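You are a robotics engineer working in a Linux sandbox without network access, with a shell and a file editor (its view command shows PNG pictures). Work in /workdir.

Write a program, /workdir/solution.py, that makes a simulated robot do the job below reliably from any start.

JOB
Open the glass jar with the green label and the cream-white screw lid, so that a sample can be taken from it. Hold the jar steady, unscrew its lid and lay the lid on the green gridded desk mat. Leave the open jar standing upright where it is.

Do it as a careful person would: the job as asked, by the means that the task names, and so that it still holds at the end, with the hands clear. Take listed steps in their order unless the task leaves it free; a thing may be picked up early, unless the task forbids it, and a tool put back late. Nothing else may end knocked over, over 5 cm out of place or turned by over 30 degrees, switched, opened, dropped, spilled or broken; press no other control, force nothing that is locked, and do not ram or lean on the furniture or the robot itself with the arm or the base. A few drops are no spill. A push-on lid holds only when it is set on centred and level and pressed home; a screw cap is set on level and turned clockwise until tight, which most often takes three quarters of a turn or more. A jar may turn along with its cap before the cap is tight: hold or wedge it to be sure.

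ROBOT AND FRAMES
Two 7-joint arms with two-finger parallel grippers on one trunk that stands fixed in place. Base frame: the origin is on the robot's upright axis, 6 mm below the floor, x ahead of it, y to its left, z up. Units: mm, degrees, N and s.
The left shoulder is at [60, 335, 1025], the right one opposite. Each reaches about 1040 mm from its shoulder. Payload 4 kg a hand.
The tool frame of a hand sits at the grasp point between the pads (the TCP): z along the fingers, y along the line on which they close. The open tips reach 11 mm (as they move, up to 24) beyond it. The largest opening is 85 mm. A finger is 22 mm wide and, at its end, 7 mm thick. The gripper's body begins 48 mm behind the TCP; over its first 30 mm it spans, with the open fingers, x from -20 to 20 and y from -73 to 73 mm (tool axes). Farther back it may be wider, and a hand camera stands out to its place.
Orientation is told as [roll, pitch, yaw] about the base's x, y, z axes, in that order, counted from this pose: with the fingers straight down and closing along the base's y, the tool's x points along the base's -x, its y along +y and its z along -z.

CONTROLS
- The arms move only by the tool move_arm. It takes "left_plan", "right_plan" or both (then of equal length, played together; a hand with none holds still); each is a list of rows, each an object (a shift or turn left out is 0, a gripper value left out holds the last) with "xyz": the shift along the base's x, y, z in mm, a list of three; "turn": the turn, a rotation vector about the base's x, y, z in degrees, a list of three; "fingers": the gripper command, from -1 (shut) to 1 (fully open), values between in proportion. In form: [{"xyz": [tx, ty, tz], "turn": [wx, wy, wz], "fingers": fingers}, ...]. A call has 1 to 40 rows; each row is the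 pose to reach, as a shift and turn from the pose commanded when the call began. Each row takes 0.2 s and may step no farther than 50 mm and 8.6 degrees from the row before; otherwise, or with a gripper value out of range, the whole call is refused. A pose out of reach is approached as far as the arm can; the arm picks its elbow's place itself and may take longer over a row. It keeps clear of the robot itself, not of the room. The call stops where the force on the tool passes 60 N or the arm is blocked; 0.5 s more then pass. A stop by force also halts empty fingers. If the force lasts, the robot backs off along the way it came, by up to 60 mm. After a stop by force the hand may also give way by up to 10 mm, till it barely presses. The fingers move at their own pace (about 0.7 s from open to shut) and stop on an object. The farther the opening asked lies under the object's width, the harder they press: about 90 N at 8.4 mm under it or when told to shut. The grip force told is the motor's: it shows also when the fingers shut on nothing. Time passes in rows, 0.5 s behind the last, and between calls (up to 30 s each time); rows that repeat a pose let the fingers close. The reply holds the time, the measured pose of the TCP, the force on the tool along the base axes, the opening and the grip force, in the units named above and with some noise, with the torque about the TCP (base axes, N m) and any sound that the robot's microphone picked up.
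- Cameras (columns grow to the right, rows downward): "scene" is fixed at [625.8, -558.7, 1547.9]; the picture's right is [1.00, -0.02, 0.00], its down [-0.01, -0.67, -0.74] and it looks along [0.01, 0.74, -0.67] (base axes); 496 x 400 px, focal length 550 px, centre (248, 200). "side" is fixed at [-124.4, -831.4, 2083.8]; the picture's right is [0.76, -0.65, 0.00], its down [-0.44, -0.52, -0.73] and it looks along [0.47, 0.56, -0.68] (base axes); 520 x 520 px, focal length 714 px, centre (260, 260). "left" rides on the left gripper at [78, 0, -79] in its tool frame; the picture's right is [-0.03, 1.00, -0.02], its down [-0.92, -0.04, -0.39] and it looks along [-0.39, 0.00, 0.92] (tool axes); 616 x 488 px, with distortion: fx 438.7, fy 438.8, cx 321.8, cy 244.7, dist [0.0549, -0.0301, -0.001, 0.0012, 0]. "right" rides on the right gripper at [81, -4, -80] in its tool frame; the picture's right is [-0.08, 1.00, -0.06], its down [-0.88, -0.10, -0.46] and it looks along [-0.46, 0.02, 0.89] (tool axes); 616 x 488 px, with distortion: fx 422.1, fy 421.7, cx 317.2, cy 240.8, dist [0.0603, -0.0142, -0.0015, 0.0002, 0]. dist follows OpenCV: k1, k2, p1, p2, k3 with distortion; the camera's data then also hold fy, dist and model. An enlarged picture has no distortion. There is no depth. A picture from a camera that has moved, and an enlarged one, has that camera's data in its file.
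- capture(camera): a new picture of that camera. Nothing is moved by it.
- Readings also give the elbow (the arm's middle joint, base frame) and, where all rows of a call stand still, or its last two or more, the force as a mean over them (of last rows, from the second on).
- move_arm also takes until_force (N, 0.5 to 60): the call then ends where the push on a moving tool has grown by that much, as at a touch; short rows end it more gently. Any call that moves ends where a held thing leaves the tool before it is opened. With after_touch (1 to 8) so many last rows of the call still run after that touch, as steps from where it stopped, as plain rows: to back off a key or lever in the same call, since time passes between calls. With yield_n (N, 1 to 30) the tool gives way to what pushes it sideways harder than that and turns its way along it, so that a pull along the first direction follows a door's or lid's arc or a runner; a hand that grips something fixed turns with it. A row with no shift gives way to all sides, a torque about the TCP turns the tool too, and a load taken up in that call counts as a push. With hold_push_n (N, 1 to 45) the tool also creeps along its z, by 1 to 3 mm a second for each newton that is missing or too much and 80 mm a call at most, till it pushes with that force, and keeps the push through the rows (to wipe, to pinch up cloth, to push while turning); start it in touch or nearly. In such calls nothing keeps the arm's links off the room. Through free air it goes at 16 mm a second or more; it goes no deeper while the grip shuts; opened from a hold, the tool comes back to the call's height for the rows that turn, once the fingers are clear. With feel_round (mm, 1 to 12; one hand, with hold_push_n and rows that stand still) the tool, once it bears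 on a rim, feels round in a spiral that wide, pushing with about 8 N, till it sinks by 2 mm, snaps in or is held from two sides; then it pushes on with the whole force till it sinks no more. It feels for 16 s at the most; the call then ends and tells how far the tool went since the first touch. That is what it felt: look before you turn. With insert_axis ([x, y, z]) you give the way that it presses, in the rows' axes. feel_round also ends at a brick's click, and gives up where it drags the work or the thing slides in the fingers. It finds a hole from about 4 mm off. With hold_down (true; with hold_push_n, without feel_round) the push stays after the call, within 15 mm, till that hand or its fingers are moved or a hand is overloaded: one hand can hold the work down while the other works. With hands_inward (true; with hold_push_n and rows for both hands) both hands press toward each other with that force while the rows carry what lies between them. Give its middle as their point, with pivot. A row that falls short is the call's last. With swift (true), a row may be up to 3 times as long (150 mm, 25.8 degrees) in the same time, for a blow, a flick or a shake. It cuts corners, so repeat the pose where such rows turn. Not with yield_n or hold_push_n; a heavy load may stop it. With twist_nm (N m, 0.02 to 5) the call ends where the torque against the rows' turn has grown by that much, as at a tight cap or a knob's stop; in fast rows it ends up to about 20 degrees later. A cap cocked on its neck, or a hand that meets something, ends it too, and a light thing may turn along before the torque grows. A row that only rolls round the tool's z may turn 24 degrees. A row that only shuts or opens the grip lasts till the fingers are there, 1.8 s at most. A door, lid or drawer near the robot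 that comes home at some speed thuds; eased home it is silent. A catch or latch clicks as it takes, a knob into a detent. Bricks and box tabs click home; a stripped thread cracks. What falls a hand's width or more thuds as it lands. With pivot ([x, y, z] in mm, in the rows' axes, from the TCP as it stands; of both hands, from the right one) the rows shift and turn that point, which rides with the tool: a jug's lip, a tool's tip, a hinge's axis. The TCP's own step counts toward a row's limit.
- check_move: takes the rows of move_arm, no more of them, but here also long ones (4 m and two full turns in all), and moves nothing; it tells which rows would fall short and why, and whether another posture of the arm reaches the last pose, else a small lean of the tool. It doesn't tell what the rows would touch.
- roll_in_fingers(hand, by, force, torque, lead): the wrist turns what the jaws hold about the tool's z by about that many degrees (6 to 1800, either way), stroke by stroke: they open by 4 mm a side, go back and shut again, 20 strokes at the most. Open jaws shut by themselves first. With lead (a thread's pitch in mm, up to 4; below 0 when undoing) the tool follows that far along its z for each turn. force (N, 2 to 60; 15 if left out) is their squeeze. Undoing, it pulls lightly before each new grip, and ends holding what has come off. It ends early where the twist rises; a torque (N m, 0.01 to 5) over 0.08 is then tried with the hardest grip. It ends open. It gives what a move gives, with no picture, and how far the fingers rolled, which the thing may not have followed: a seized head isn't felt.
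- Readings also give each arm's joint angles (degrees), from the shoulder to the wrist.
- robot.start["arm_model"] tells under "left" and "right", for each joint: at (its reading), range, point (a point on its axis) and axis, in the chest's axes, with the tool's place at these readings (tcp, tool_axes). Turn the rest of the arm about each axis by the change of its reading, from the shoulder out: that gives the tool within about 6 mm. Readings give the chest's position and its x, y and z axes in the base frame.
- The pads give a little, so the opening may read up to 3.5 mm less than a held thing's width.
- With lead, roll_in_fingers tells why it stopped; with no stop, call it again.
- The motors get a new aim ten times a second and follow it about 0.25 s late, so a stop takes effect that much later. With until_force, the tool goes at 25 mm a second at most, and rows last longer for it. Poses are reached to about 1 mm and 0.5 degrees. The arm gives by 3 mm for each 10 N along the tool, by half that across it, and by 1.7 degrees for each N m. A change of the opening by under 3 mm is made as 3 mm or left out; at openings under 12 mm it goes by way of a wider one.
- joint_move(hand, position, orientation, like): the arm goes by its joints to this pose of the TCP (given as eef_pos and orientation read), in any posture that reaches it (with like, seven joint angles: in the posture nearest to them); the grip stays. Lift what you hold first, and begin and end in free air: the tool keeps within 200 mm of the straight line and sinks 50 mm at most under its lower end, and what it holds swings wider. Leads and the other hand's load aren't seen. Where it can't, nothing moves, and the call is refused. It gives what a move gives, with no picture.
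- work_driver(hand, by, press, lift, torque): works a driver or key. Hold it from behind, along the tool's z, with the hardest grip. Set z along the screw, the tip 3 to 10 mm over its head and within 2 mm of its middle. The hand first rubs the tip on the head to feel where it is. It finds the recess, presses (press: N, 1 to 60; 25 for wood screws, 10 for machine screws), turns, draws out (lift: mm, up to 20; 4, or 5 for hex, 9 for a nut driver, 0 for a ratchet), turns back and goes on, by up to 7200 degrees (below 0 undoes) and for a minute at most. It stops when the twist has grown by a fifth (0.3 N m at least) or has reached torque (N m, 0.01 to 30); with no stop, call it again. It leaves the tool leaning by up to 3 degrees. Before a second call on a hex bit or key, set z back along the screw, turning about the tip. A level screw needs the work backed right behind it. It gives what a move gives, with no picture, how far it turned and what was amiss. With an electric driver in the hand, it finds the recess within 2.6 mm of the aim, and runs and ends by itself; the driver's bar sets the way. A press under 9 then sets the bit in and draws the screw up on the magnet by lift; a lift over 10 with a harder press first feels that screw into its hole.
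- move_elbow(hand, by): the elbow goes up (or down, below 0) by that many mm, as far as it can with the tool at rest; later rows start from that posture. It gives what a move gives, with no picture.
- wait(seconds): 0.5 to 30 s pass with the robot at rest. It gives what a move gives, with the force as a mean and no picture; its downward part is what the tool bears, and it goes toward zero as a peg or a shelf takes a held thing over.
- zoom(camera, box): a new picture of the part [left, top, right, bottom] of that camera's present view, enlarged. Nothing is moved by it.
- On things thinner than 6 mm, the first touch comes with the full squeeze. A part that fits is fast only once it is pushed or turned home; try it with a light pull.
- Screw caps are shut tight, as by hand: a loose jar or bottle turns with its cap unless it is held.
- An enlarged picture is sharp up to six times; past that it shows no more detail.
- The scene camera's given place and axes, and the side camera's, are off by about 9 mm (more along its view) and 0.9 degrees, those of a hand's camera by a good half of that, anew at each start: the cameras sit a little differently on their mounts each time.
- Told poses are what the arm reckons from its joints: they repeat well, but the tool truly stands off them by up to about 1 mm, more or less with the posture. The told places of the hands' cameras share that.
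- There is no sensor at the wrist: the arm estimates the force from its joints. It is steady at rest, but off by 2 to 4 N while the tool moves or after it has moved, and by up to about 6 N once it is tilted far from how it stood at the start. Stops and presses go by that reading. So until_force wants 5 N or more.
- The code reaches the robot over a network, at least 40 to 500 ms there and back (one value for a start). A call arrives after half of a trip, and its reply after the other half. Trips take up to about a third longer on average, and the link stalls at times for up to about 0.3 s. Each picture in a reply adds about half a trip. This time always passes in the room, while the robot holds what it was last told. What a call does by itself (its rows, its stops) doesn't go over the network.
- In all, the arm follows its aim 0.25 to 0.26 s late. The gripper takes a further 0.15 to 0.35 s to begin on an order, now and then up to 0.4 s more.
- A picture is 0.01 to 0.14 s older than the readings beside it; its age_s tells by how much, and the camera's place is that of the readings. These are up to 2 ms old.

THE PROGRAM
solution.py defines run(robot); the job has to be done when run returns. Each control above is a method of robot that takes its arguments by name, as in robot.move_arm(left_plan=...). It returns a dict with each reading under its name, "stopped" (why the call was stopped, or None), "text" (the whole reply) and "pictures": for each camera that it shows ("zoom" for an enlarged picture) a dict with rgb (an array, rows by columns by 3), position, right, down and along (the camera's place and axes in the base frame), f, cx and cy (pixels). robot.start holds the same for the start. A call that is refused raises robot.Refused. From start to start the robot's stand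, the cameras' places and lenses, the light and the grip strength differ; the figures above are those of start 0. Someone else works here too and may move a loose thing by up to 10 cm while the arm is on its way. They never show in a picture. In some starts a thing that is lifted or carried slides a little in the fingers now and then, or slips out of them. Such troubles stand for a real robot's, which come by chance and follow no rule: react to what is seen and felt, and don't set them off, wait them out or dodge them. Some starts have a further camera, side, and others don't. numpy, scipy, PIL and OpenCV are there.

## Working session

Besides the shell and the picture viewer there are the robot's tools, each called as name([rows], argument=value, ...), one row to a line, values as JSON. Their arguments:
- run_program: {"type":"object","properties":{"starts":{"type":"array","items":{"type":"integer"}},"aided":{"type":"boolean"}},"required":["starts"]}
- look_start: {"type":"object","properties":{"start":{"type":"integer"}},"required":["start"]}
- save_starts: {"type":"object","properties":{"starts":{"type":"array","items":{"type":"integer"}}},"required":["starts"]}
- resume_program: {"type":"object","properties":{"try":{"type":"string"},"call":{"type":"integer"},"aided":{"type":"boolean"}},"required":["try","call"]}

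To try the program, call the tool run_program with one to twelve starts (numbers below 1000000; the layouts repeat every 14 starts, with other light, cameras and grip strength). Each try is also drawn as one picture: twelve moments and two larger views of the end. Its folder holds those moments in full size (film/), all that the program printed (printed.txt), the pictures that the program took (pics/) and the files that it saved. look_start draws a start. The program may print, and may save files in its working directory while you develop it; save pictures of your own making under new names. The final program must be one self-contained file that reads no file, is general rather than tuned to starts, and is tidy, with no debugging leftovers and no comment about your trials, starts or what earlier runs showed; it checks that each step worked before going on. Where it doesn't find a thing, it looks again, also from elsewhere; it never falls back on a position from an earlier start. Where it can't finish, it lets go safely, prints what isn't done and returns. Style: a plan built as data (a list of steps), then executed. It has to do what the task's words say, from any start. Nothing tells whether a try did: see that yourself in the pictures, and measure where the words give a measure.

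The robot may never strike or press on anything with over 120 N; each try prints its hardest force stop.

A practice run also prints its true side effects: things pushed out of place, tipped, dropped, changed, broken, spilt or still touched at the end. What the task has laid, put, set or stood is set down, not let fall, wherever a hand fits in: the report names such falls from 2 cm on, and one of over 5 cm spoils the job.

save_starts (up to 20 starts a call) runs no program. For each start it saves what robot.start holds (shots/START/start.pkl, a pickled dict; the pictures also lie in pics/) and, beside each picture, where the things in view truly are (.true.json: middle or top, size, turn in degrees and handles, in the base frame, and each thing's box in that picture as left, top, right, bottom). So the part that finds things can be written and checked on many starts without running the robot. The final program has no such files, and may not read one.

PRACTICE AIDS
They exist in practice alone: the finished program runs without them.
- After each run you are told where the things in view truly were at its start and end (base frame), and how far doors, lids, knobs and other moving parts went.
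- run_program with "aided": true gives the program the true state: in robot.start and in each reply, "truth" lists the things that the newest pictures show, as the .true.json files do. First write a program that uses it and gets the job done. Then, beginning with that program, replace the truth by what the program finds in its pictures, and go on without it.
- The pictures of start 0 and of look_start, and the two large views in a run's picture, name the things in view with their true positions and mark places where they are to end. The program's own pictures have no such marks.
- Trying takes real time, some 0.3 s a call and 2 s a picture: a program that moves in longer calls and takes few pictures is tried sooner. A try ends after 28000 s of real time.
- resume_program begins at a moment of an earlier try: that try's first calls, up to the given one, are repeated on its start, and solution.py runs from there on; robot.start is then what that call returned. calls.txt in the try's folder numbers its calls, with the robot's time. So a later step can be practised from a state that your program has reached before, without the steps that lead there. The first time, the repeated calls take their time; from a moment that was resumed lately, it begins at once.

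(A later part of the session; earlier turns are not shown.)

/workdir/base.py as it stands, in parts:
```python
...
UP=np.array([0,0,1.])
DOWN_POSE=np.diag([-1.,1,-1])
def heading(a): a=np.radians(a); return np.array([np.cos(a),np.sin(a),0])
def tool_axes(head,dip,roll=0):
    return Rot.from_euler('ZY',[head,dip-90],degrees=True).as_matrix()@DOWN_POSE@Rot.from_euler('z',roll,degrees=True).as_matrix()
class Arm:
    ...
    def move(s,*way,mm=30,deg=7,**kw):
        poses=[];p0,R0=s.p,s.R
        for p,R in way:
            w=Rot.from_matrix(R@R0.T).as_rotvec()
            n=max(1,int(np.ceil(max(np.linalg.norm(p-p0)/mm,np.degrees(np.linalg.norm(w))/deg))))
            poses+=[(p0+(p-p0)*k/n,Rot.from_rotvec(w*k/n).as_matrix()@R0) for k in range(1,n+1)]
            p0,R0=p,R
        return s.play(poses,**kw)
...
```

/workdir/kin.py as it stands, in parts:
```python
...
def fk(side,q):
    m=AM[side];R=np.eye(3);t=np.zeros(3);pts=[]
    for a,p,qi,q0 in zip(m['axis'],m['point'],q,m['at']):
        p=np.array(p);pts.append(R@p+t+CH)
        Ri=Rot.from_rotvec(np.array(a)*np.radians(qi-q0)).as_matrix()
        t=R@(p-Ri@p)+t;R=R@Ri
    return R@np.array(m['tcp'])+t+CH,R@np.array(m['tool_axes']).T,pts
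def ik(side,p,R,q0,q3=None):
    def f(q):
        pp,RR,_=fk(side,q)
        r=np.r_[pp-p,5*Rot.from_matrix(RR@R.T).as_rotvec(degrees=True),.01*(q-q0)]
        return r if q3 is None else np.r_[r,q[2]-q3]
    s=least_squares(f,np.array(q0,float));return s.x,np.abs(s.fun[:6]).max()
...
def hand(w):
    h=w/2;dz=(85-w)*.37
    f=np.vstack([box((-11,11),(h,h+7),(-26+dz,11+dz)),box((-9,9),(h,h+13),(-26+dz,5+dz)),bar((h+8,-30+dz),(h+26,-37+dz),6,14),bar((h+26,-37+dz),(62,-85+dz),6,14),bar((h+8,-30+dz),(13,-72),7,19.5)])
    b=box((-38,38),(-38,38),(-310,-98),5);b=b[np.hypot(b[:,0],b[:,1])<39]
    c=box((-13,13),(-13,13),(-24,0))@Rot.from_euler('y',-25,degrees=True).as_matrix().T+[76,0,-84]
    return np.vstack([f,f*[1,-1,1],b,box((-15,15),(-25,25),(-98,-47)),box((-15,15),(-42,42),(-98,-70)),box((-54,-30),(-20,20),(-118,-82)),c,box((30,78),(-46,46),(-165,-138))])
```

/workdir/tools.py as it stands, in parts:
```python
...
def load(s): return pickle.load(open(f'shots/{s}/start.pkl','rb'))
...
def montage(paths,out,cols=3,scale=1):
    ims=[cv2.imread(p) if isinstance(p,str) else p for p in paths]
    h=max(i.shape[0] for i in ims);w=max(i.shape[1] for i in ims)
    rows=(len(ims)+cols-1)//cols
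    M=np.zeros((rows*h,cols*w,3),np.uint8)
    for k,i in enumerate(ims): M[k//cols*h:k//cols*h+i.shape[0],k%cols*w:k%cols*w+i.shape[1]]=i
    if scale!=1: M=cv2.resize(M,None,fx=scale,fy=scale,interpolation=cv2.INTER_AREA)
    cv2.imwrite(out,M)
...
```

run_program(starts=[5,13], aided=true)

```text
start 5: the program ran to its end; ended at 118 s after 80 calls; force stops 0; side effects: mayonnaise jar is still touched; mayonnaise jar/cap is still touched; picture: runs/006_start5/film.png
truly, at the start (base frame, mm): mayonnaise jar middle [841.0, 0.0, 820.0], turned -89.0 degrees; lid middle [841.0, 0.0, 871.0], turned -89.0 degrees; colour pencil middle [782.0, -345.0, 758.0], turned 173.0 degrees; computer mouse middle [862.0, -125.0, 780.0], turned -19.0 degrees; gridded desk mat middle [860.0, -142.0, 754.0], turned -89.0 degrees
truly, at the end (base frame, mm): mayonnaise jar middle [841.0, 0.0, 820.0], turned -88.0 degrees; lid middle [841.0, 1.0, 904.0], turned -148.0 degrees; drawing tablet middle [866.0, -85.0, 760.0], turned -88.0 degrees; computer mouse middle [862.0, -125.0, 780.0], turned -19.0 degrees; gridded desk mat middle [860.0, -142.0, 754.0], turned -89.0 degrees; keyboard space key middle [981.0, 73.0, 883.0], slid to -0.0 (shut 0.0, open 2.0); keyboard n key middle [1004.0, 62.0, 883.0], slid to -0.0 (shut 0.0, open 2.0); keyboard middle [1019.0, -11.0, 876.0], turned -89.0 degrees; keyboard b key middle [1004.0, 79.0, 883.0], slid to -0.0 (shut 0.0, open 2.0); keyboard m key middle [1023.0, -4.0, 883.0], slid to -0.0 (shut 0.0, open 2.0); keyboard l key middle [1023.0, 14.0, 883.0], slid to -0.0 (shut 0.0, open 2.0); keyboard k key middle [1023.0, 32.0, 883.0], slid to -0.0 (shut 0.0, open 2.0); keyboard j key middle [1022.0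, 50.0, 883.0], slid to -0.0 (shut 0.0, open 2.0); keyboard v key middle [1003.0, 97.0, 883.0], slid to -0.0 (shut 0.0, open 2.0); keyboard h key middle [1022.0, 68.0, 883.0], slid to -0.0 (shut 0.0, open 2.0); keyboard c key middle [1003.0, 115.0, 883.0], slid to -0.0 (shut 0.0, open 2.0)
truly, parts that move: keyboard space key slides from 0 (shut) to 2 (open) mm: -0 at the start, -0 to -0 on the way, -0 at the end; keyboard n key slides from 0 (shut) to 2 (open) mm: -0 at the start, -0 to -0 on the way, -0 at the end; keyboard b key slides from 0 (shut) to 2 (open) mm: -0 at the start, -0 to -0 on the way, -0 at the end; keyboard v key slides from 0 (shut) to 2 (open) mm: -0 at the start, -0 to -0 on the way, -0 at the end; keyboard c key slides from 0 (shut) to 2 (open) mm: -0 at the start, -0 to -0 on the way, -0 at the end; keyboard x key slides from 0 (shut) to 2 (open) mm: -0 at the start, -0 to -0 on the way, -0 at the end; keyboard w key slides from 0 (shut) to 2 (open) mm: -0 at the start, -0 to -0 on the way, -0 at the end; keyboard j key slides from 0 (shut) to 2 (open) mm: -0 at the start, -0 to -0 on the way, -0 at the end
 oF[-1.5, -1.3, 2.8] oTz-0.02 ow73.9 
  94.4 l pull     p[841.3   0.  882.1] e[ 0.3  0.  -2.9] r[ 0.1 -0.  -0.1] F[ 0.1  2.5 -2.3] T[-0.3   0.1  -0.25] w63.3 g42.7 | oF[-2.4, -0.9, 2.9] oTz-0.06 ow73.9 
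[('mayonnaise jar', [841.0, 0.0, 820.0], -88.0, 0), ('lid', [841.0, 0.0, 874.0], 145.0, 0)]
  96.2 l back     p[841.5  -0.1 882.1] e[ 0.5 -0.1  1.1] r[ 0.1 -0.2 -0.2] F[0.  2.6 3.1] T[-0.22  0.18 -0.29] w63.3 g42.1 | oF[-0.9, -1.6, 2.8] oTz-0.09 ow73.9 
  97.3 l grip85   p[841.3   1.2 879.5] e[ 0.3  1.2 -1.5] r[ 0.2 -0.3 -0.1] F[ 0.5  4.3 -0.4] T[-0.1   0.23 -0.45] w84.8 g0.0 | oF[-0.9, -2.0, 2.7] oTz0.03 ow73.9 
  99.3 l return   p[840.7   0.3 880.8] e[-0.3  0.3 -0.2] r[ 0.1 -0.3  0.1] F[-0.7  2.9  0.4] T[-0.16  0.13 -0.17] w84.8 g0.0 | oF[-1.3, -2.5, 2.1] oTz-0.01 ow73.9 
 102.0 l grip0    p[840.8   0.4 880. ] e[-0.2  0.4 -1. ] r[ 0.1 -0.2  0.1] F[-2.5  4.5  1. ] T[-0.15  0.08 -0.1 ] w63.6 g42.9 | oF[-0.5, -2.4, 2.1] oTz-0.03 ow73.9 
 104.5 l turn7    p[840.9   0.3 880.5] e[-0.1  0.3 -0.5] r[ 0.1 -0.  -0.3] F[-1.2  3.   1.3] T[-0.24  0.53 -0.37] w63.6 g42.2 | oF[1.0, -2.1, 2.8] oTz-0.08 ow73.9 
 105.3 l pull     p[840.9   0.2 881.5] e[-0.1  0.2 -3.5] r[ 0.2  0.  -0.2] F[-0.6  3.4 -2.6] T[-0.24  0.47 -0.32] w63.6 g42.7 | oF[-0.6, -2.3, 4.5] oTz-0.02 ow73.9 
 106.1 l back     p[840.9  -0.1 880.5] e[-0.1 -0.1 -0.5] r[ 0.1 -0.  -0.3] F[-2.5  4.2 -2. ] T[-0.2   0.59 -0.41] w63.6 g42.3 | oF[0.5, -1.2, 3.5] oTz-0.02 ow73.9 
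 107.9 l grip85   p[841.8   1.3 882.1] e[0.8 1.3 1.1] r[-0.1 -0.1 -0.2] F[2.7 5.  3.4] T[-0.27  0.6  -0.2 ] w84.8 g0.1 | oF[-3.8, -1.3, 2.8] oTz-0.17 ow73.9 
 109.9 l return   p[841.5   0.1 881. ] e[0.5 0.1 0. ] r[ 0.  -0.2  0.2] F[-1.4  3.4  0.7] T[-0.18  0.1  -0.1 ] w85.1 g0.0 | oF[-1.7, -1.5, 1.7] oTz-0.12 ow73.9 
 111.8 l grip0    p[841.1   0.2 881.2] e[0.1 0.2 0.2] r[-0.1 -0.   0.1] F[-2.4  2.7  0.1] T[-0.31  0.    0.  ] w62.4 g42.1 | oF[-0.9, -0.9, 1.0] oTz-0.13 ow73.9 
 114.3 l turn8    p[841.1   0.3 881.4] e[0.1 0.3 0.4] r[ 0.  -0.1 -0. ] F[0.9 2.4 1.5] T[-0.12  0.23 -0.1 ] w62.4 g42.2 | oF[-0.6, -0.4, 2.2] oTz-0.09 ow73.9 
 115.1 l pull     p[841.1   0.3 884.9] e[ 0.1  0.3 -0.1] r[ 0.1 -0.  -0.1] F[ 1.4  1.9 -0.6] T[-0.17  0.25 -0.13] w62.4 g42.1 | oF[-1.7, -0.4, 1.7] oTz-0.1 ow73.9 
[('mayonnaise jar', [841.0, 0.0, 820.0], -88.0, 0), ('lid', [841.0, 0.0, 877.0], -148.0, 0)]
 117.7 l lift     p[841.4   0.9 911.3] e[0.4 0.9 0.3] r[ 0.  -0.  -0.2] F[-1.3  3.5  1.2] T[-0.19  0.21 -0.35] w62.4 g42.3 | oF[-1.2, 0.1, 1.3] oTz-0.17 ow73.9

start 13: the program ran to its end; ended at 103 s after 80 calls; force stops 0; side effects: mayonnaise jar is still touched; mayonnaise jar/cap is still touched; picture: runs/006_start13/film.png
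truly, at the start (base frame, mm): mayonnaise jar middle [871.0, 43.0, 843.0], turned -42.0 degrees; pocket notebook middle [555.0, 288.0, 790.0], turned -34.0 degrees; pocket notebook middle [552.0, 291.0, 782.0], turned -42.0 degrees; pocket notebook middle [549.0, 294.0, 774.0], turned -50.0 degrees; key case middle [621.0, 411.0, 1203.0], turned -42.0 degrees; desk thermometer middle [649.0, 153.0, 791.0], turned -47.0 degrees; folded glasses middle [691.0, 191.0, 789.0], turned -37.0 degrees; crumpled tissue middle [683.0, 341.0, 795.0], its own corners [[618.0, 372.0, 810.0], [634.0, 374.0, 774.0], [738.0, 296.0, 791.0], [730.0, 295.0, 822.0]], 28% lying open; coiled phone lead middle [692.0, 308.0, 782.0], turned -42.0 degrees; pin box lid middle [780.0, 268.0, 830.0], turned -42.0 degrees; coiled headphone lead middle [696.0, 494.0, 1155.0], turned -42.0 degrees; pin box middle [780.0, 268.0, 803.0], turned -42.0 degrees
truly, at the end (base frame, mm): mayonnaise jar middle [872.0, 44.0, 843.0], turned -42.0 degrees; lid middle [872.0, 43.0, 931.0], turned -102.0 degrees; drawing tablet middle [953.0, 1.0, 777.0], turned -41.0 degrees; computer mouse middle [982.0, -32.0, 799.0], turned 28.0 degrees; gridded desk mat middle [989.0, -42.0, 772.0], turned -42.0 degrees; keyboard space key middle [914.0, 200.0, 904.0], slid to -0.0 (shut 0.0, open 2.0); keyboard n key middle [939.0, 208.0, 904.0], slid to -0.0 (shut 0.0, open 2.0); keyboard middle [1003.0, 169.0, 896.0], turned -42.0 degrees; keyboard b key middle [925.0, 221.0, 904.0], slid to -0.0 (shut 0.0, open 2.0); keyboard m key middle [1001.0, 177.0, 904.0], slid to -0.0 (shut 0.0, open 2.0); keyboard l key middle [988.0, 189.0, 904.0], slid to -0.0 (shut 0.0, open 2.0); keyboard k key middle [974.0,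 201.0, 904.0], slid to -0.0 (shut 0.0, open 2.0); keyboard j key middle [960.0, 214.0, 904.0], slid to -0.0 (shut 0.0, open 2.0); keyboard v key middle [911.0, 233.0, 904.0], slid to -0.0 (shut 0.0, open 2.0); keyboard h key middle [947.0, 226.0, 904.0], slid to -0.0 (shut 0.0, open 2.0); keyboard c key middle [898.0, 245.0, 904.0], slid to -0.0 (shut 0.0, open 2.0)
truly, parts that move: keyboard space key slides from 0 (shut) to 2 (open) mm: -0 at the start, -0 to -0 on the way, -0 at the end; keyboard c key slides from 0 (shut) to 2 (open) mm: -0 at the start, -0 to -0 on the way, -0 at the end; keyboard v key slides from 0 (shut) to 2 (open) mm: -0 at the start, -0 to -0 on the way, -0 at the end; keyboard x key slides from 0 (shut) to 2 (open) mm: -0 at the start, -0 to -0 on the way, -0 at the end; keyboard b key slides from 0 (shut) to 2 (open) mm: -0 at the start, -0 to -0 on the way, -0 at the end; keyboard w key slides from 0 (shut) to 2 (open) mm: -0 at the start, -0 to -0 on the way, -0 at the end; keyboard n key slides from 0 (shut) to 2 (open) mm: -0 at the start, -0 to -0 on the way, -0 at the end; keyboard f key slides from 0 (shut) to 2 (open) mm: -0 at the start, -0 to -0 on the way, -0 at the end
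 g63.6 | oF[-1.5, -0.3, 2.4] oTz-0.23 ow79.2 
  83.1 l pull     p[871.2  44.1 910. ] e[ 0.2  1.1 -3. ] r[ 0.3 -0.1  0.2] F[-1.8  4.5 -2.3] T[-0.12 -0.19 -0.29] w73.1 g63.4 | oF[-1.8, -0.4, 2.8] oTz-0.18 ow79.2 
[('mayonnaise jar', [872.0, 44.0, 843.0], -42.0, 0), ('lid', [872.0, 44.0, 902.0], -169.0, 0)]
  84.0 l back     p[871.5  43.9 910.1] e[0.5 0.9 1.1] r[ 0.3 -0.2  0.1] F[-2.   4.7  1.4] T[-0.05 -0.08 -0.4 ] w73.1 g63.4 | oF[-0.4, 0.1, 2.1] oTz-0.22 ow79.2 
  85.1 l grip85   p[871.1  42.9 909.2] e[ 0.1 -0.1  0.2] r[ 0.2 -0.2  0. ] F[-2.8  2.1  0.7] T[-0.29 -0.22 -0.43] w85.3 g0.0 | oF[0.1, 0.5, 2.5] oTz-0.27 ow79.2 
  87.0 l return   p[870.7  42.9 909. ] e[-0.3 -0.1  0. ] r[ 0.2 -0.   0.2] F[-3.3  2.2  0.1] T[-0.27 -0.34  0.02] w85.3 g0.1 | oF[0.3, 0.6, 2.9] oTz-0.25 ow79.2 
  88.8 l grip0    p[871.8  45.  910. ] e[0.8 2.  1. ] r[ 0.3 -0.3  0.2] F[-1.6  4.8  1.8] T[-0.26 -0.27 -0.04] w74.9 g64.6 | oF[-0.5, 0.0, 3.2] oTz-0.1 ow79.2 
  91.1 l turn7    p[871.5  44.8 910.4] e[0.5 1.8 1.4] r[ 0.2 -0.2  0.2] F[0.3 4.2 2. ] T[-0.17 -0.46 -0.57] w74.9 g64.6 | oF[-2.0, 0.3, 2.9] oTz-0.18 ow79.2 
  91.8 l pull     p[871.5  44.8 910.4] e[ 0.5  1.8 -2.6] r[ 0.2 -0.1  0.2] F[-1.8  5.  -2.2] T[-0.26 -0.6  -0.57] w74.9 g64.7 | oF[-1.9, 0.2, 2.8] oTz-0.18 ow78.8 
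  92.6 l back     p[871.5  44.7 910.4] e[0.5 1.7 1.4] r[ 0.2 -0.2  0.2] F[0.4 4.2 0.6] T[-0.27 -0.51 -0.52] w74.9 g64.3 | oF[-2.8, -0.2, 2.8] oTz-0.2 ow78.8 
  93.8 l grip85   p[870.5  43.3 909.3] e[-0.5  0.3  0.3] r[ 0.2 -0.2  0.2] F[-3.5  2.   1. ] T[-0.28 -0.21 -0.31] w85.3 g0.0 | oF[-1.3, 0.5, 2.0] oTz-0.24 ow78.8 
  95.6 l return   p[870.7  42.8 909. ] e[-0.3 -0.2  0. ] r[ 0.2 -0.2  0. ] F[-4.2  2.   0.9] T[-0.35 -0.4   0.1 ] w85.3 g0.1 | oF[-1.4, 0.7, 2.0] oTz-0.3 ow78.8 
  97.5 l grip0    p[871.5  45.1 909.9] e[0.5 2.1 0.9] r[ 0.2 -0.4 -0. ] F[-2.7  3.7  2.1] T[-0.1  -0.49  0.08] w74.9 g64.2 | oF[-0.4, 0.8, 1.9] oTz-0.19 ow78.8 
  99.7 l turn8    p[871.6  44.2 910.3] e[0.6 1.2 1.3] r[ 0.  -0.1 -0.2] F[-2.5  4.2  3.9] T[-0.03 -0.1  -0.27] w74.9 g64.0 | oF[0.3, -0.3, 1.3] oTz-0.1 ow78.8 
 100.4 l pull     p[871.4  44.2 911.7] e[ 0.4  1.2 -1.3] r[ 0.1  0.1 -0.2] F[-1.7  4.3  1.2] T[-0.13 -0.15 -0.31] w74.9 g64.3 | oF[-0.1, -0.5, 1.6] oTz-0.07 ow78.8 
[('mayonnaise jar', [872.0, 44.0, 843.0], -42.0, 0), ('lid', [872.0, 44.0, 904.0], -102.0, 0)]
 102.9 l lift     p[871.3  43.2 938.8] e[ 0.3  0.2 -0.2] r[-0.1  0.  -0.2] F[-3.4  2.7  0.1] T[-0.25 -0.17 -0.57] w74.9 g64.2 | oF[0.1, 0.0, 1.9] oTz-0.18 ow78.8
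```

```bash
cd /workdir; for s in 5 13; do echo == $s; sed -n '3,32p' runs/006_start$s/printed.txt | sed -E 's/ r\[[^]]*\]//; s/  +/ /g' | cut -c1-200; grep -E "pull|'lid'" runs/006_start$s/printed.txt | sed -E 's/ r\[[^]]*\]//; s/ T\[.*//; s/  +/ /g'; done; python3 - <<'E'
from tools import *
f=sorted(glob.glob('runs/006_start13/pics/*.png'))[4:]
print([x[-14:] for x in f])
montage([f[i] for i in(1,4,5,7,8,9,11,12,-1)],'pics/m.png',3,.8)
E
```

```text
== 5
 9.6 l view p[730.5 47.7 999.9] e[-0. 0.3 0.7] F[-1.5 3.6 -0.2] T[-0.39 -0.06 -0.15] w85.1 g0.1 | oF[-0.1, -0.7, -0.1] oTz0.07 ow85.1 
 13.8 r view p[ 778.1 -114.8 945.6] e[-0.3 -0.9 -0.4] F[-1.9 -0.6 2.7] T[-0.46 -0.07 -0.3 ] w85.1 g0.0 | oF[-0.3, 2.7, -0.1] oTz-0.08 ow85.1 
[-2.5, 60.9, 5.3, 78.9, -106.1, 71.8, 139.6] [428.2, -351.1, 1228.9]
{'name': 'mayonnaise jar', 'centre': [841.0, 0.0, 820.0], 'size': [75.0, 75.0, 112.0], 'yaw': -89.0, 'tilt': 0, 'foot_top_z': [764.0, 876.0]}
[-2.6, 61.1, 5.3, 78.4, -105.7, 72.1, 139.3] [428.0, -352.0, 1228.0] right_elbow: [428.0, -352.0, 1228.0]
right hand out of reach, approached as far as the arm can: row 1
chest position: [0.0, 0.2, 1024.9]
chest axes: [[1.0, 0.0, 0.0], [0.0, 1.0, 0.0], [0.0, 0.0, 1.0]]
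 16.2 r near p[819. -39.3 886.2] e[-0.3 0.1 0.2] F[-2.6 -1.8 3. ] T[-0.57 0.11 -0.12] w85.1 g0.1 | oF[-0.3, 3.1, 0.0] oTz-0.06 ow85.1 
[3.3, 71.3, 3.0, 65.9, -109.9, 65.3, 138.6] [458.0, -312.0, 1159.1]
 21.0 r near p[838.4 -4.2 815.6] e[-0.2 0.2 -0.4] F[-2.5 -1.4 2.1] T[-0.33 -0.04 -0.21] w85.1 g0.0 | oF[-0.3, 3.3, 0.1] oTz-0.08 ow85.1 
[6.2, 81.6, 2.9, 54.6, -112.2, 62.6, 138.4] [473.9, -289.9, 1086.0]
 23.2 r grip0 p[838.4 -4.6 816.1] e[-0.2 -0.2 0.1] F[-2.3 -1.3 2.5] T[-0.3 0. -0.2] w73.9 g42.6 | oF[-0.6, 3.2, 0.1] oTz-0.06 ow85.1 
-50.21629625459048 -16.783703745409518
 25.5 l over p[840.8 -0. 916.7] e[-0.2 -0. 0.7] F[-0.4 1.7 0.6] T[ 0.01 0.31 -0.03] w85.1 g0.0 | oF[-1.5, -1.1, 2.7] oTz-0.12 ow73.9 
 27.5 l near p[841.2 0. 880.9] e[ 0.2 0. -0.1] F[-1.5 4.9 0.9] T[-0.25 0.07 -0.16] w85.1 g0.0 | oF[-2.2, -0.5, 3.4] oTz-0.23 ow73.9 
[16.1, 61.1, 8.7, 62.0, -82.9, 35.6, 98.7] [416.0, 233.0, 1227.0]
 29.8 l grip0 p[841.1 0.1 881.3] e[0.1 0.1 0.3] F[-1.5 4.9 0.9] T[-0.28 0.06 -0.18] w63.6 g42.7 | oF[-1.7, -1.0, 2.9] oTz-0.19 ow73.9 
 32.2 l turn0 p[840.9 0.1 881.7] e[-0.1 0.1 0.7] F[-2.9 2.2 4. ] T[-0.13 0.22 -0.26] w63.6 g42.1 | oF[-2.3, 0.0, 2.6] oTz-0.07 ow73.9 
 33.5 l pull p[840.8 0.3 881.7] e[-0.2 0.3 -3.3] F[-0.7 1.4 -1.7] T[-0.17 0.13 -0.25] w63.6 g42.5 | oF[-3.2, 0.2, 2.8] oTz-0.08 ow73.9 
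[('mayonnaise jar', [841.0, 0.0, 820.0], -88.0, 0), ('lid', [841.0, 0.0, 872.0], -55.0, 0)]
 35.2 l back p[840.9 -0. 881.7] e[-0.1 -0. 0.7] F[-1.2 1.6 2.9] T[-0.16 0.21 -0.3 ] w63.6 g43.2 | oF[-2.1, -1.1, 2.6] oTz-0.1 ow73.9 
 36.4 l grip85 p[841. 1. 879.] e[ 0. 1. -2.] F[-1.7 2.6 -2.3] T[ 0.01 -0.08 -0.15] w85.1 g0.1 | oF[-2.4, -2.0, 2.7] oTz-0.03 ow73.9 
 39.1 l return p[841.2 0.1 881.4] e[0.2 0.1 0.4] F[-0.1 2.9 0.7] T[-0.07 0.3 -0.22] w85.1 g0.1 | oF[-2.7, -1.0, 2.5] oTz-0.11 ow73.9 
 41.0 l grip0 p[840.9 -0. 881.7] e[-0.1 -0. 0.7] F[0.7 3.2 1.1] T[-0.1 0.36 -0.28] w62.7 g42.5 | oF[-2.6, -1.0, 3.0] oTz-0.13 ow73.9 
 43.4 l turn1 p[841. 0.2 882. ] e[0. 0.2 1. ] F[-2.1 2.9 2.4] T[-0.19 0.22 -0.38] w62.7 g42.8 | oF[-0.9, -0.4, 1.8] oTz-0.03 ow73.9 
 44.2 l pull p[840.8 0.5 882.1] e[-0.2 0.5 -2.9] F[-0.4 2.3 -2.5] T[-0.26 0.2 -0.36] w62.7 g42.7 | oF[-2.8, -0.3, 2.6] oTz-0.07 ow73.9 
 45.7 l back p[840.9 0.2 882. ] e[-0.1 0.2 1. ] F[-0.3 2.3 3.6] T[-0.24 0.31 -0.3 ] w62.7 g42.4 | oF[-2.1, -0.6, 1.5] oTz-0.12 ow73.9 
 47.0 l grip85 p[841.1 1.1 879. ] e[ 0.1 1.1 -2. ] F[ 0.1 4. -1. ] T[-0.02 0.25 -0.28] w85.1 g0.0 | oF[-2.3, -1.8, 1.7] oTz0.05 ow73.9 
 49.7 l return p[841.7 -0.1 881.8] e[ 0.7 -0.1 0.8] F[-0.2 5. -1. ] T[-0.36 0.16 -0.41] w85.1 g0.1 | oF[-1.7, -1.6, 1.6] oTz0.03 ow73.9 
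 33.5 l pull p[840.8 0.3 881.7] e[-0.2 0.3 -3.3] F[-0.7 1.4 -1.7]
[('mayonnaise jar', [841.0, 0.0, 820.0], -88.0, 0), ('lid', [841.0, 0.0, 872.0], -55.0, 0)]
 44.2 l pull p[840.8 0.5 882.1] e[-0.2 0.5 -2.9] F[-0.4 2.3 -2.5]
 55.0 l pull p[840.7 0.4 881.5] e[-0.3 0.4 -3.5] F[-2. 4.7 -5.1]
 64.7 l pull p[841.2 0.2 882.1] e[ 0.2 0.2 -2.9] F[ 0.2 2.4 -1.2]
[('mayonnaise jar', [841.0, 0.0, 820.0], -88.0, 0), ('lid', [841.0, 0.0, 873.0], 45.0, 0)]
 75.6 l pull p[841.3 -0. 881.5] e[ 0.3 -0. -3.5] F[ 1.5 2.8 -5. ]
 85.2 l pull p[840.9 -0. 881.8] e[-0.1 -0. -3.2] F[ 1. 4.6 -5.4]
 94.4 l pull p[841.3 0. 882.1] e[ 0.3 0. -2.9] F[ 0.1 2.5 -2.3]
[('mayonnaise jar', [841.0, 0.0, 820.0], -88.0, 0), ('lid', [841.0, 0.0, 874.0], 145.0, 0)]
 105.3 l pull p[840.9 0.2 881.5] e[-0.1 0.2 -3.5] F[-0.6 3.4 -2.6]
 115.1 l pull p[841.1 0.3 884.9] e[ 0.1 0.3 -0.1] F[ 1.4 1.9 -0.6]
[('mayonnaise jar', [841.0, 0.0, 820.0], -88.0, 0), ('lid', [841.0, 0.0, 877.0], -148.0, 0)]
== 13
 9.1 l view p[ 757.6 84.3 1026.7] e[-0.3 0.6 -0.5] F[-2.7 2.6 1.9] T[-0.4 -0.1 -0.5] w85.3 g0.1 | oF[2.0, 2.9, 0.6] oTz-0.07 ow85.3 
 13.0 r view p[812.6 -72.8 963.3] e[0.6 0. 0.3] F[1.3 2. 0.3] T[-0.04 0.03 0.02] w85.3 g0.1 | oF[-2.5, 1.3, 1.0] oTz-0.3 ow85.3 
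[2.6, 63.3, 8.6, 68.2, -106.6, 70.1, 130.7] [436.0, -319.1, 1213.0]
{'name': 'mayonnaise jar', 'centre': [871.0, 43.0, 843.0], 'size': [88.0, 88.0, 123.0], 'yaw': -42.0, 'tilt': 0, 'foot_top_z': [781.0, 904.0]}
[2.6, 63.3, 8.6, 68.3, -106.7, 70.1, 130.8] [436.0, -318.0, 1213.0] ight_elbow: [436.0, -318.0, 1213.0]
right hand out of reach, approached as far as the arm can: row 1
chest position: [-0.2, 0.1, 1024.7]
chest axes: [[1.0, 0.0, 0.0], [0.0, 1.0, 0.0], [0.0, 0.0, 1.0]]
 15.3 r near p[850.9 3. 903.9] e[0.3 0.1 0.9] F[1.5 1.8 0.3] T[-0.02 0.22 0.03] w85.3 g0.1 | oF[-2.4, 1.5, 1.3] oTz-0.33 ow85.3 
[8.2, 74.3, 7.9, 53.4, -110.1, 63.6, 128.0] [462.0, -277.0, 1138.0]
 19.2 r near p[858.8 19. 832.9] e[ 0.1 0.1 -0.1] F[ 0. -0.4 -0.1] T[0.09 0.17 0.06] w85.3 g0.1 | oF[-2.3, 1.5, 1.3] oTz-0.33 ow85.3 
[8.7, 83.4, 6.5, 45.3, -111.0, 61.7, 129.7] [474.1, -272.0, 1071.8]
 21.2 r grip0 p[858.6 19.2 833.4] e[-0.1 0.3 0.4] F[ 0.4 -0.8 -0.2] T[0.22 0.14 0.13] w80.6 g64.4 | oF[-2.4, 1.5, 1.3] oTz-0.33 ow85.3 
-46.80137802589884 -15.010185748605068
 23.3 l over p[870.5 43.1 944. ] e[-0.5 0.1 0. ] F[-3.6 2.8 -0.2] T[-0.6 -0.63 0. ] w85.3 g0.0 | oF[0.0, -1.2, 0.0] oTz0.14 ow80.6 
 25.2 l near p[870.6 43.5 908.2] e[-0.4 0.5 -0.8] F[-2.2 2.4 0.9] T[-0.22 -0.2 0.04] w85.3 g0.0 | oF[-0.2, -1.4, -0.2] oTz0.1 ow80.6 
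[17.2, 61.2, 20.1, 57.7, -85.3, 42.2, 91.3] [414.9, 226.1, 1226.1]
 27.4 l grip0 p[870.7 44. 909.5] e[-0.3 1. 0.5] F[-2.2 4.2 0.7] T[-0.2 -0.2 0.04] w74.9 g64.8 | oF[-0.4, -2.2, 0.1] oTz0.08 ow80.3 
 29.6 l turn0 p[870.3 44. 909.9] e[-0.7 1. 0.9] F[-2.8 4.9 3.1] T[-0.34 -0.05 -0.58] w74.9 g64.5 | oF[0.3, -2.2, 0.6] oTz0.14 ow80.3 
 30.6 l pull p[870.9 43.6 909.9] e[-0.1 0.6 -3.1] F[-0.6 4.6 -2.9] T[-0.38 -0.29 -0.63] w74.9 g64.6 | oF[-0.3, -2.5, 1.1] oTz0.15 ow80.3 
[('mayonnaise jar', [871.0, 43.0, 843.0], -42.0, 0), ('lid', [871.0, 43.0, 900.0], 2.0, 0)]
 32.2 l back p[870.6 43.9 909.9] e[-0.4 0.9 0.9] F[-0.5 4. 2.5] T[-0.43 -0.19 -0.63] w74.9 g64.4 | oF[0.4, -2.4, 1.2] oTz0.14 ow80.3 
 34.1 l grip85 p[870.4 42.8 909.3] e[-0.6 -0.2 0.3] F[-2.9 2.6 0.3] T[-0.34 -0.2 -0.43] w85.3 g0.1 | oF[-0.3, -2.3, 1.8] oTz0.24 ow80.3 
 35.8 l return p[870.8 43.2 909. ] e[-0.2 0.2 0. ] F[-3.8 1.4 0.7] T[-0.17 -0.11 0.09] w85.3 g0.0 | oF[-0.5, -2.3, 1.9] oTz0.21 ow80.3 
 37.7 l grip0 p[871.1 43.6 909.2] e[0.1 0.6 0.2] F[-3.6 2.3 0.4] T[-0.4 -0.21 -0.03] w74.2 g64.9 | oF[-0.7, -2.3, 1.9] oTz0.18 ow80.3 
 39.8 l turn1 p[871.1 43.8 909.6] e[0.1 0.8 0.6] F[-0.2 3.3 2.3] T[-0.5 -0.26 -0.5 ] w74.2 g64.6 | oF[-1.8, -2.6, 2.3] oTz0.22 ow80.3 
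 40.6 l pull p[871.2 43.8 909.6] e[ 0.2 0.8 -3.4] F[-2.5 3.6 -2.3] T[-0.53 -0.32 -0.48] w74.2 g64.8 | oF[-1.8, -2.5, 2.1] oTz0.23 ow80.3 
 41.4 l back p[871.4 43.8 909.7] e[0.4 0.8 0.7] F[-0.9 2.8 1.4] T[-0.39 -0.18 -0.5 ] w74.2 g65.0 | oF[-1.2, -2.7, 1.4] oTz0.18 ow80.3 
 42.5 l grip85 p[871.3 43.8 908.9] e[ 0.3 0.8 -0.1] F[-2.7 3.2 1. ] T[-0.5 -0.19 -0.56] w85.3 g0.1 | oF[-1.0, -1.8, 0.9] oTz0.05 ow79.9 
 44.3 l return p[870.7 43.5 909. ] e[-0.3 0.5 0. ] F[-3. 2.6 0.8] T[-0.31 -0.05 -0.01] w85.3 g0.0 | oF[-1.0, -1.8, 1.0] oTz0.04 ow79.9 
 30.6 l pull p[870.9 43.6 909.9] e[-0.1 0.6 -3.1] F[-0.6 4.6 -2.9]
[('mayonnaise jar', [871.0, 43.0, 843.0], -42.0, 0), ('lid', [871.0, 43.0, 900.0], 2.0, 0)]
 40.6 l pull p[871.2 43.8 909.6] e[ 0.2 0.8 -3.4] F[-2.5 3.6 -2.3]
 48.9 l pull p[871.3 43.8 909.8] e[ 0.3 0.8 -3.2] F[-2.3 4.7 -3.5]
 57.5 l pull p[871.6 43.8 909.4] e[ 0.6 0.8 -3.6] F[-2.3 4.3 -5.1]
[('mayonnaise jar', [871.0, 43.0, 843.0], -42.0, 0), ('lid', [871.0, 43.0, 901.0], 95.0, 0)]
 66.1 l pull p[870.9 43.9 910.4] e[-0.1 0.9 -2.6] F[-3. 3.9 -2.1]
 74.8 l pull p[871.4 43.7 910.2] e[ 0.4 0.7 -2.8] F[-2.3 4.4 -3. ]
 83.1 l pull p[871.2 44.1 910. ] e[ 0.2 1.1 -3. ] F[-1.8 4.5 -2.3]
[('mayonnaise jar', [872.0, 44.0, 843.0], -42.0, 0), ('lid', [872.0, 44.0, 902.0], -169.0, 0)]
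 91.8 l pull p[871.5 44.8 910.4] e[ 0.5 1.8 -2.6] F[-1.8 5. -2.2]
 100.4 l pull p[871.4 44.2 911.7] e[ 0.4 1.2 -1.3] F[-1.7 4.3 1.2]
[('mayonnaise jar', [872.0, 44.0, 843.0], -42.0, 0), ('lid', [872.0, 44.0, 904.0], -102.0, 0)]
['s/005_left.png', '/008_right.png', '/013_right.png', 's/014_left.png', '/016_right.png', 's/017_left.png', 's/018_side.png', 's/022_left.png', '/023_right.png', 's/024_side.png', '/027_right.png', 's/028_zoom.png', 's/029_zoom.png', 's/032_left.png', 's/055_left.png', 's/078_left.png', 's/094_left.png', '/096_right.png']
```

View /workdir/pics/m.png

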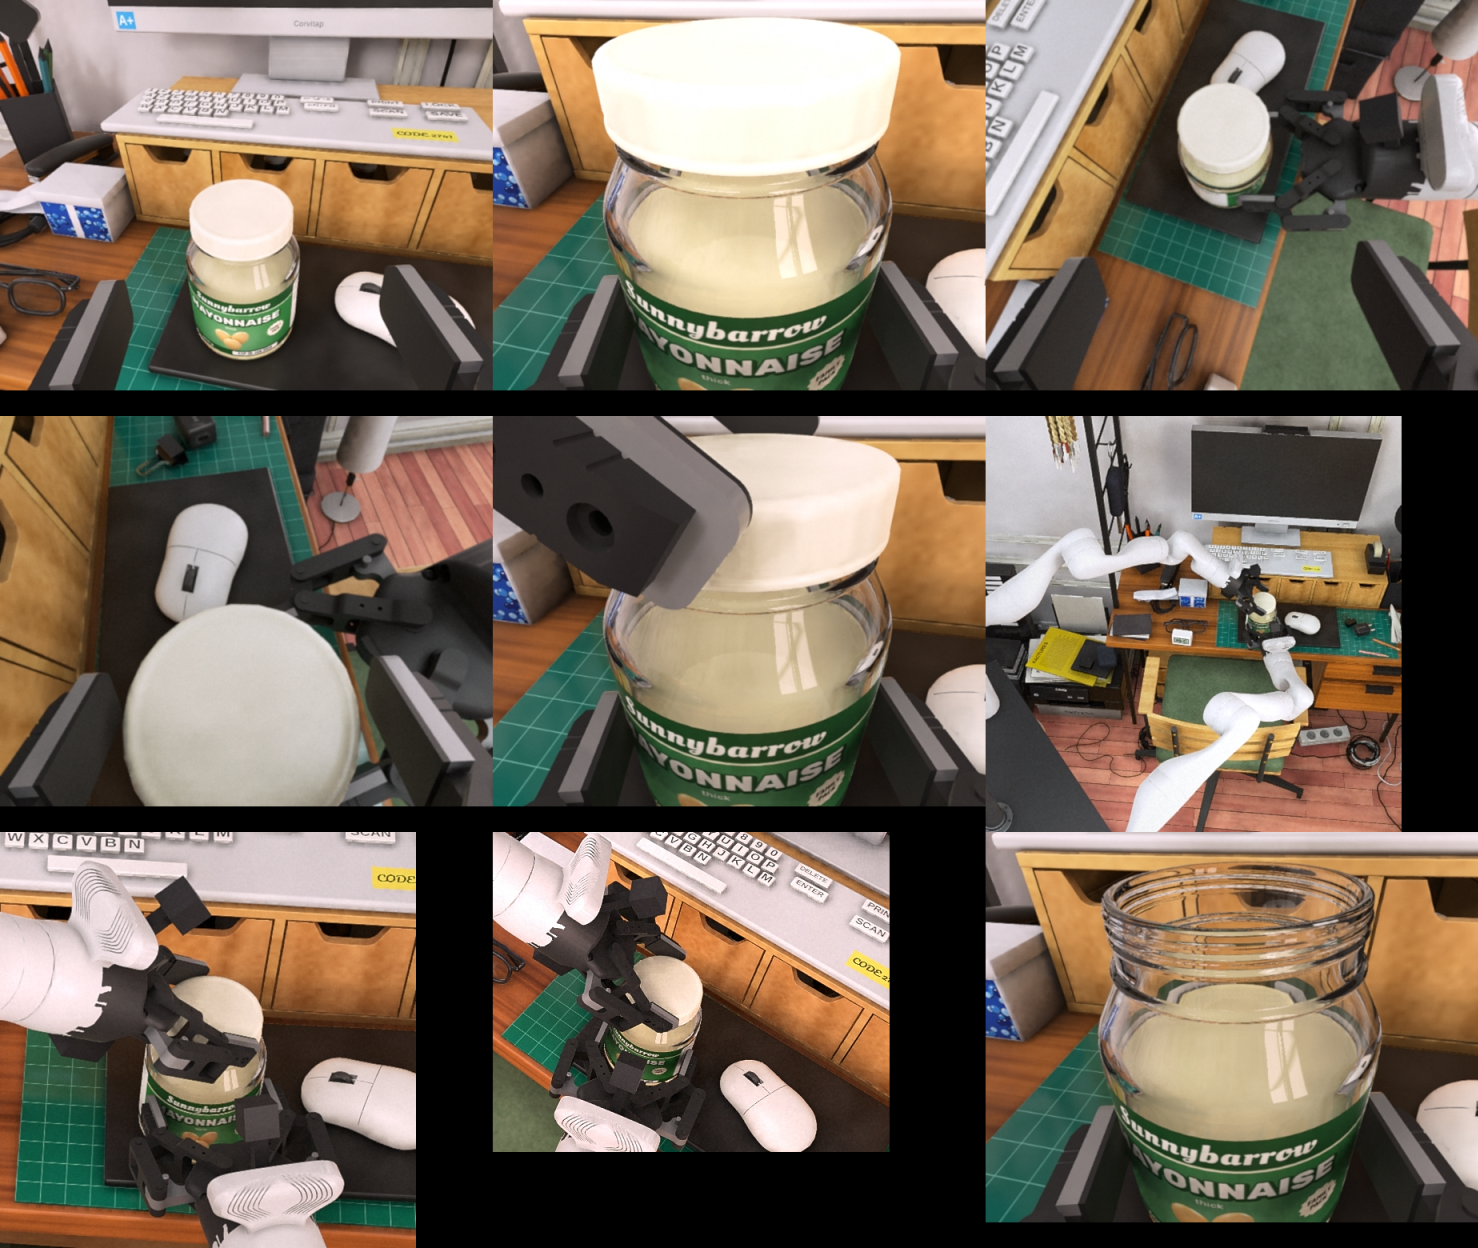

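```bash
cd /workdir; python3 - <<'E'
from kin import *
from base import DOWN_POSE
for side in('left','right'):
    C=[]
    for s in range(20):
        d=load(s);p=d['pictures'][side];C.append(np.r_[DOWN_POSE.T@(p['position']-d[side+'_eef_pos']),np.degrees(np.arcsin(p['along'][0])),p['f'],p['rgb'].shape[:2]])
    print(side,np.min(C,0).round(),np.max(C,0).round())
Hd=hand(85)
for H in(111,):
 for dipR,h in((4,55),(4,70),(8,55),(8,68),(12,55),(12,68),(16,50)):
  for off in(10,22):
   A=Hd@tool_axes(0,dipR,180).T+[-off,0,h];T=cKDTree(A);o=[]
   for d in(20,30,40,50,60):
     cl=[(sep,T.query(Hd@tool_axes(-sep,d,180).T+UP*(H+7)-3*heading(-sep),distance_upper_bound=30)[0].min()) for sep in range(110,20,-3)]
     o.append(next((s+3 for s,c in cl if c<7),20))
   ch=[]
   for c,yaw,nb in(([896,12,740],-48,-359),([859,-45,775],-49,-377),([871,43,781],-42,-385),([767,-4,736],-52,-366)):
     c=np.array(c,float);b=np.degrees(np.arctan2(c[1]+335,c[0]-60))+42
     q,e=ik('right',c+UP*h-off*heading(b),tool_axes(b,dipR,180),[8,83,6,45,-111,61,130],6);P=fk('right',q)[2]
     u=np.linspace(-300,120,80);chair=c+u[:,None]*heading(yaw)+(nb-30+30*((u+90)/210)**2)[:,None]*heading(yaw+90)+UP*c[2]*.11
     seg=np.vstack([np.linspace(P[3],P[5],40),np.linspace(P[5],P[6],20)])
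     ch.append((int(cKDTree(chair).query(seg)[0].min()),int(q[3])))
   print('dip',dipR,'h',h,'off',off,'min sep',o,'chair-axis dist,q4',ch)
E
```

```text
left [ 75.  -6. -81.  22. 349. 488. 616.] [ 85.   6. -75.  30. 446. 488. 616.]
right [ 75.  -6. -81.  21. 354. 488. 616.] [ 85.   4. -75.  29. 435. 488. 616.]
dip 4 h 55 off 10 min sep [80, 86, 86, 86, 86] chair-axis dist,q4 [(31, 12), (63, 48), (55, 30), (79, 65)]
dip 4 h 55 off 22 min sep [65, 65, 65, 26, 20] chair-axis dist,q4 [(29, 18), (54, 50), (50, 33), (72, 67)]
dip 4 h 70 off 10 min sep [71, 77, 80, 86, 83] chair-axis dist,q4 [(45, 17), (70, 50), (66, 32), (86, 67)]
dip 4 h 70 off 22 min sep [59, 65, 65, 62, 26] chair-axis dist,q4 [(41, 22), (61, 52), (59, 35), (80, 68)]
dip 8 h 55 off 10 min sep [83, 86, 92, 95, 101] chair-axis dist,q4 [(52, 17), (75, 50), (71, 32), (90, 67)]
dip 8 h 55 off 22 min sep [71, 74, 74, 74, 74] chair-axis dist,q4 [(47, 23), (66, 52), (65, 35), (84, 68)]
dip 8 h 68 off 10 min sep [77, 80, 86, 92, 95] chair-axis dist,q4 [(63, 21), (82, 51), (80, 33), (96, 68)]
dip 8 h 68 off 22 min sep [65, 68, 71, 71, 71] chair-axis dist,q4 [(57, 25), (72, 53), (73, 36), (90, 69)]
dip 12 h 55 off 10 min sep [83, 89, 92, 98, 101] chair-axis dist,q4 [(71, 21), (89, 51), (88, 33), (103, 68)]
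dip 12 h 55 off 22 min sep [74, 80, 86, 92, 95] chair-axis dist,q4 [(65, 25), (79, 53), (81, 36), (96, 70)]
dip 12 h 68 off 10 min sep [77, 83, 89, 92, 98] chair-axis dist,q4 [(81, 23), (96, 52), (97, 34), (110, 69)]
dip 12 h 68 off 22 min sep [65, 71, 77, 83, 86] chair-axis dist,q4 [(75, 27), (87, 54), (89, 37), (103, 71)]
dip 16 h 50 off 10 min sep [86, 89, 95, 101, 107] chair-axis dist,q4 [(86, 21), (102, 51), (102, 33), (114, 69)]
dip 16 h 50 off 22 min sep [83, 86, 92, 95, 101] chair-axis dist,q4 [(80, 26), (92, 53), (95, 36), (108, 70)]
```

```bash
cd /workdir; cat > exp.py <<'E'
import io,contextlib
def run(robot):
    log=io.StringIO();out=[];seen={};notes=[]
    with contextlib.redirect_stdout(log):
        L,R=Arm(robot,'left'),Arm(robot,'right')
        def note(r,tag):
            for t in r['truth']:
                if t['name'] in('pocket notebook','colour pencil','felt pen','crumpled tissue'):continue
                o=seen.get(t['name'])
                if o and np.linalg.norm(np.subtract(o['centre'],t['centre']))>3: notes.append((tag,t['name'],o['centre'],t['centre'],o.get('yaw'),t.get('yaw')))
                seen[t['name']]=t
        def shot(a,tag,r=None):
            r=r or robot.capture(camera=a.side);note(r,tag)
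            out.append(dict(side=a.side,tag=tag,pic=r['pictures'][a.side],pos=a.pos,axes=a.axes,truth=dict(seen),q=a.q,elbow=a.elbow))
        def jar():
            j=seen['mayonnaise jar'];z0,z1=j['foot_top_z'];c=np.r_[j['centre'][:2],z0]
            return c+UP*(z1-z0+3),c+UP*.6*(z1-z0+3),np.degrees(np.arctan2(c[1]-335,c[0]-60)),np.degrees(np.arctan2(c[1]+335,c[0]-60))+36
        shot(L,'start',robot.start);shot(R,'start',robot.start)
        for a,s in((L,1),(R,-1)):
            p0=a.p;p1=np.array([570,s*150,1160.])
            a.move(*[(p0+(p1-p0)*t,tool_axes(-s*18*t,90-68*t,-s*180*t)) for t in np.linspace(0,1,27)[1:]],deg=8.4)
        shot(L,'wide');shot(R,'wide')
        top,hold,aL,aR=jar()
        A=tool_axes(aL+35,35,180);L.move((top-A[:,2]*190,A));shot(L,'v1')
        top,hold,aL,aR=jar()
        A=tool_axes(aL,55,180);L.move((top-heading(aL)*130+UP*110,A));shot(L,'v2')
        top,hold,aL,aR=jar()
        A=tool_axes(aL-22,35,180);L.move((top-A[:,2]*170,A));shot(L,'v3')
        top,hold,aL,aR=jar()
        A=tool_axes(aR-25,35,180);R.move((top-A[:,2]*220,A));shot(R,'v1')
        top,hold,aL,aR=jar()
        RR=tool_axes(aR,12,180);R.move((hold-heading(aR)*130+UP*100,RR));shot(R,'v2')
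        top,hold,aL,aR=jar()
        R.move((hold-heading(aR)*65+UP*35,RR));shot(R,'v3');shot(L,'v4')
        top,hold,aL,aR=jar()
        A=tool_axes(aL-22,30,180);L.move((top+UP*45-heading(aL-22)*30,A));shot(L,'v5')
        pickle.dump(out,open('d.pkl','wb'))
    print(notes,[l[-200:] for l in log.getvalue().split('\n') if '{' in l])
E
cat base.py exp.py > solution.py
```

```text
(no output)
```

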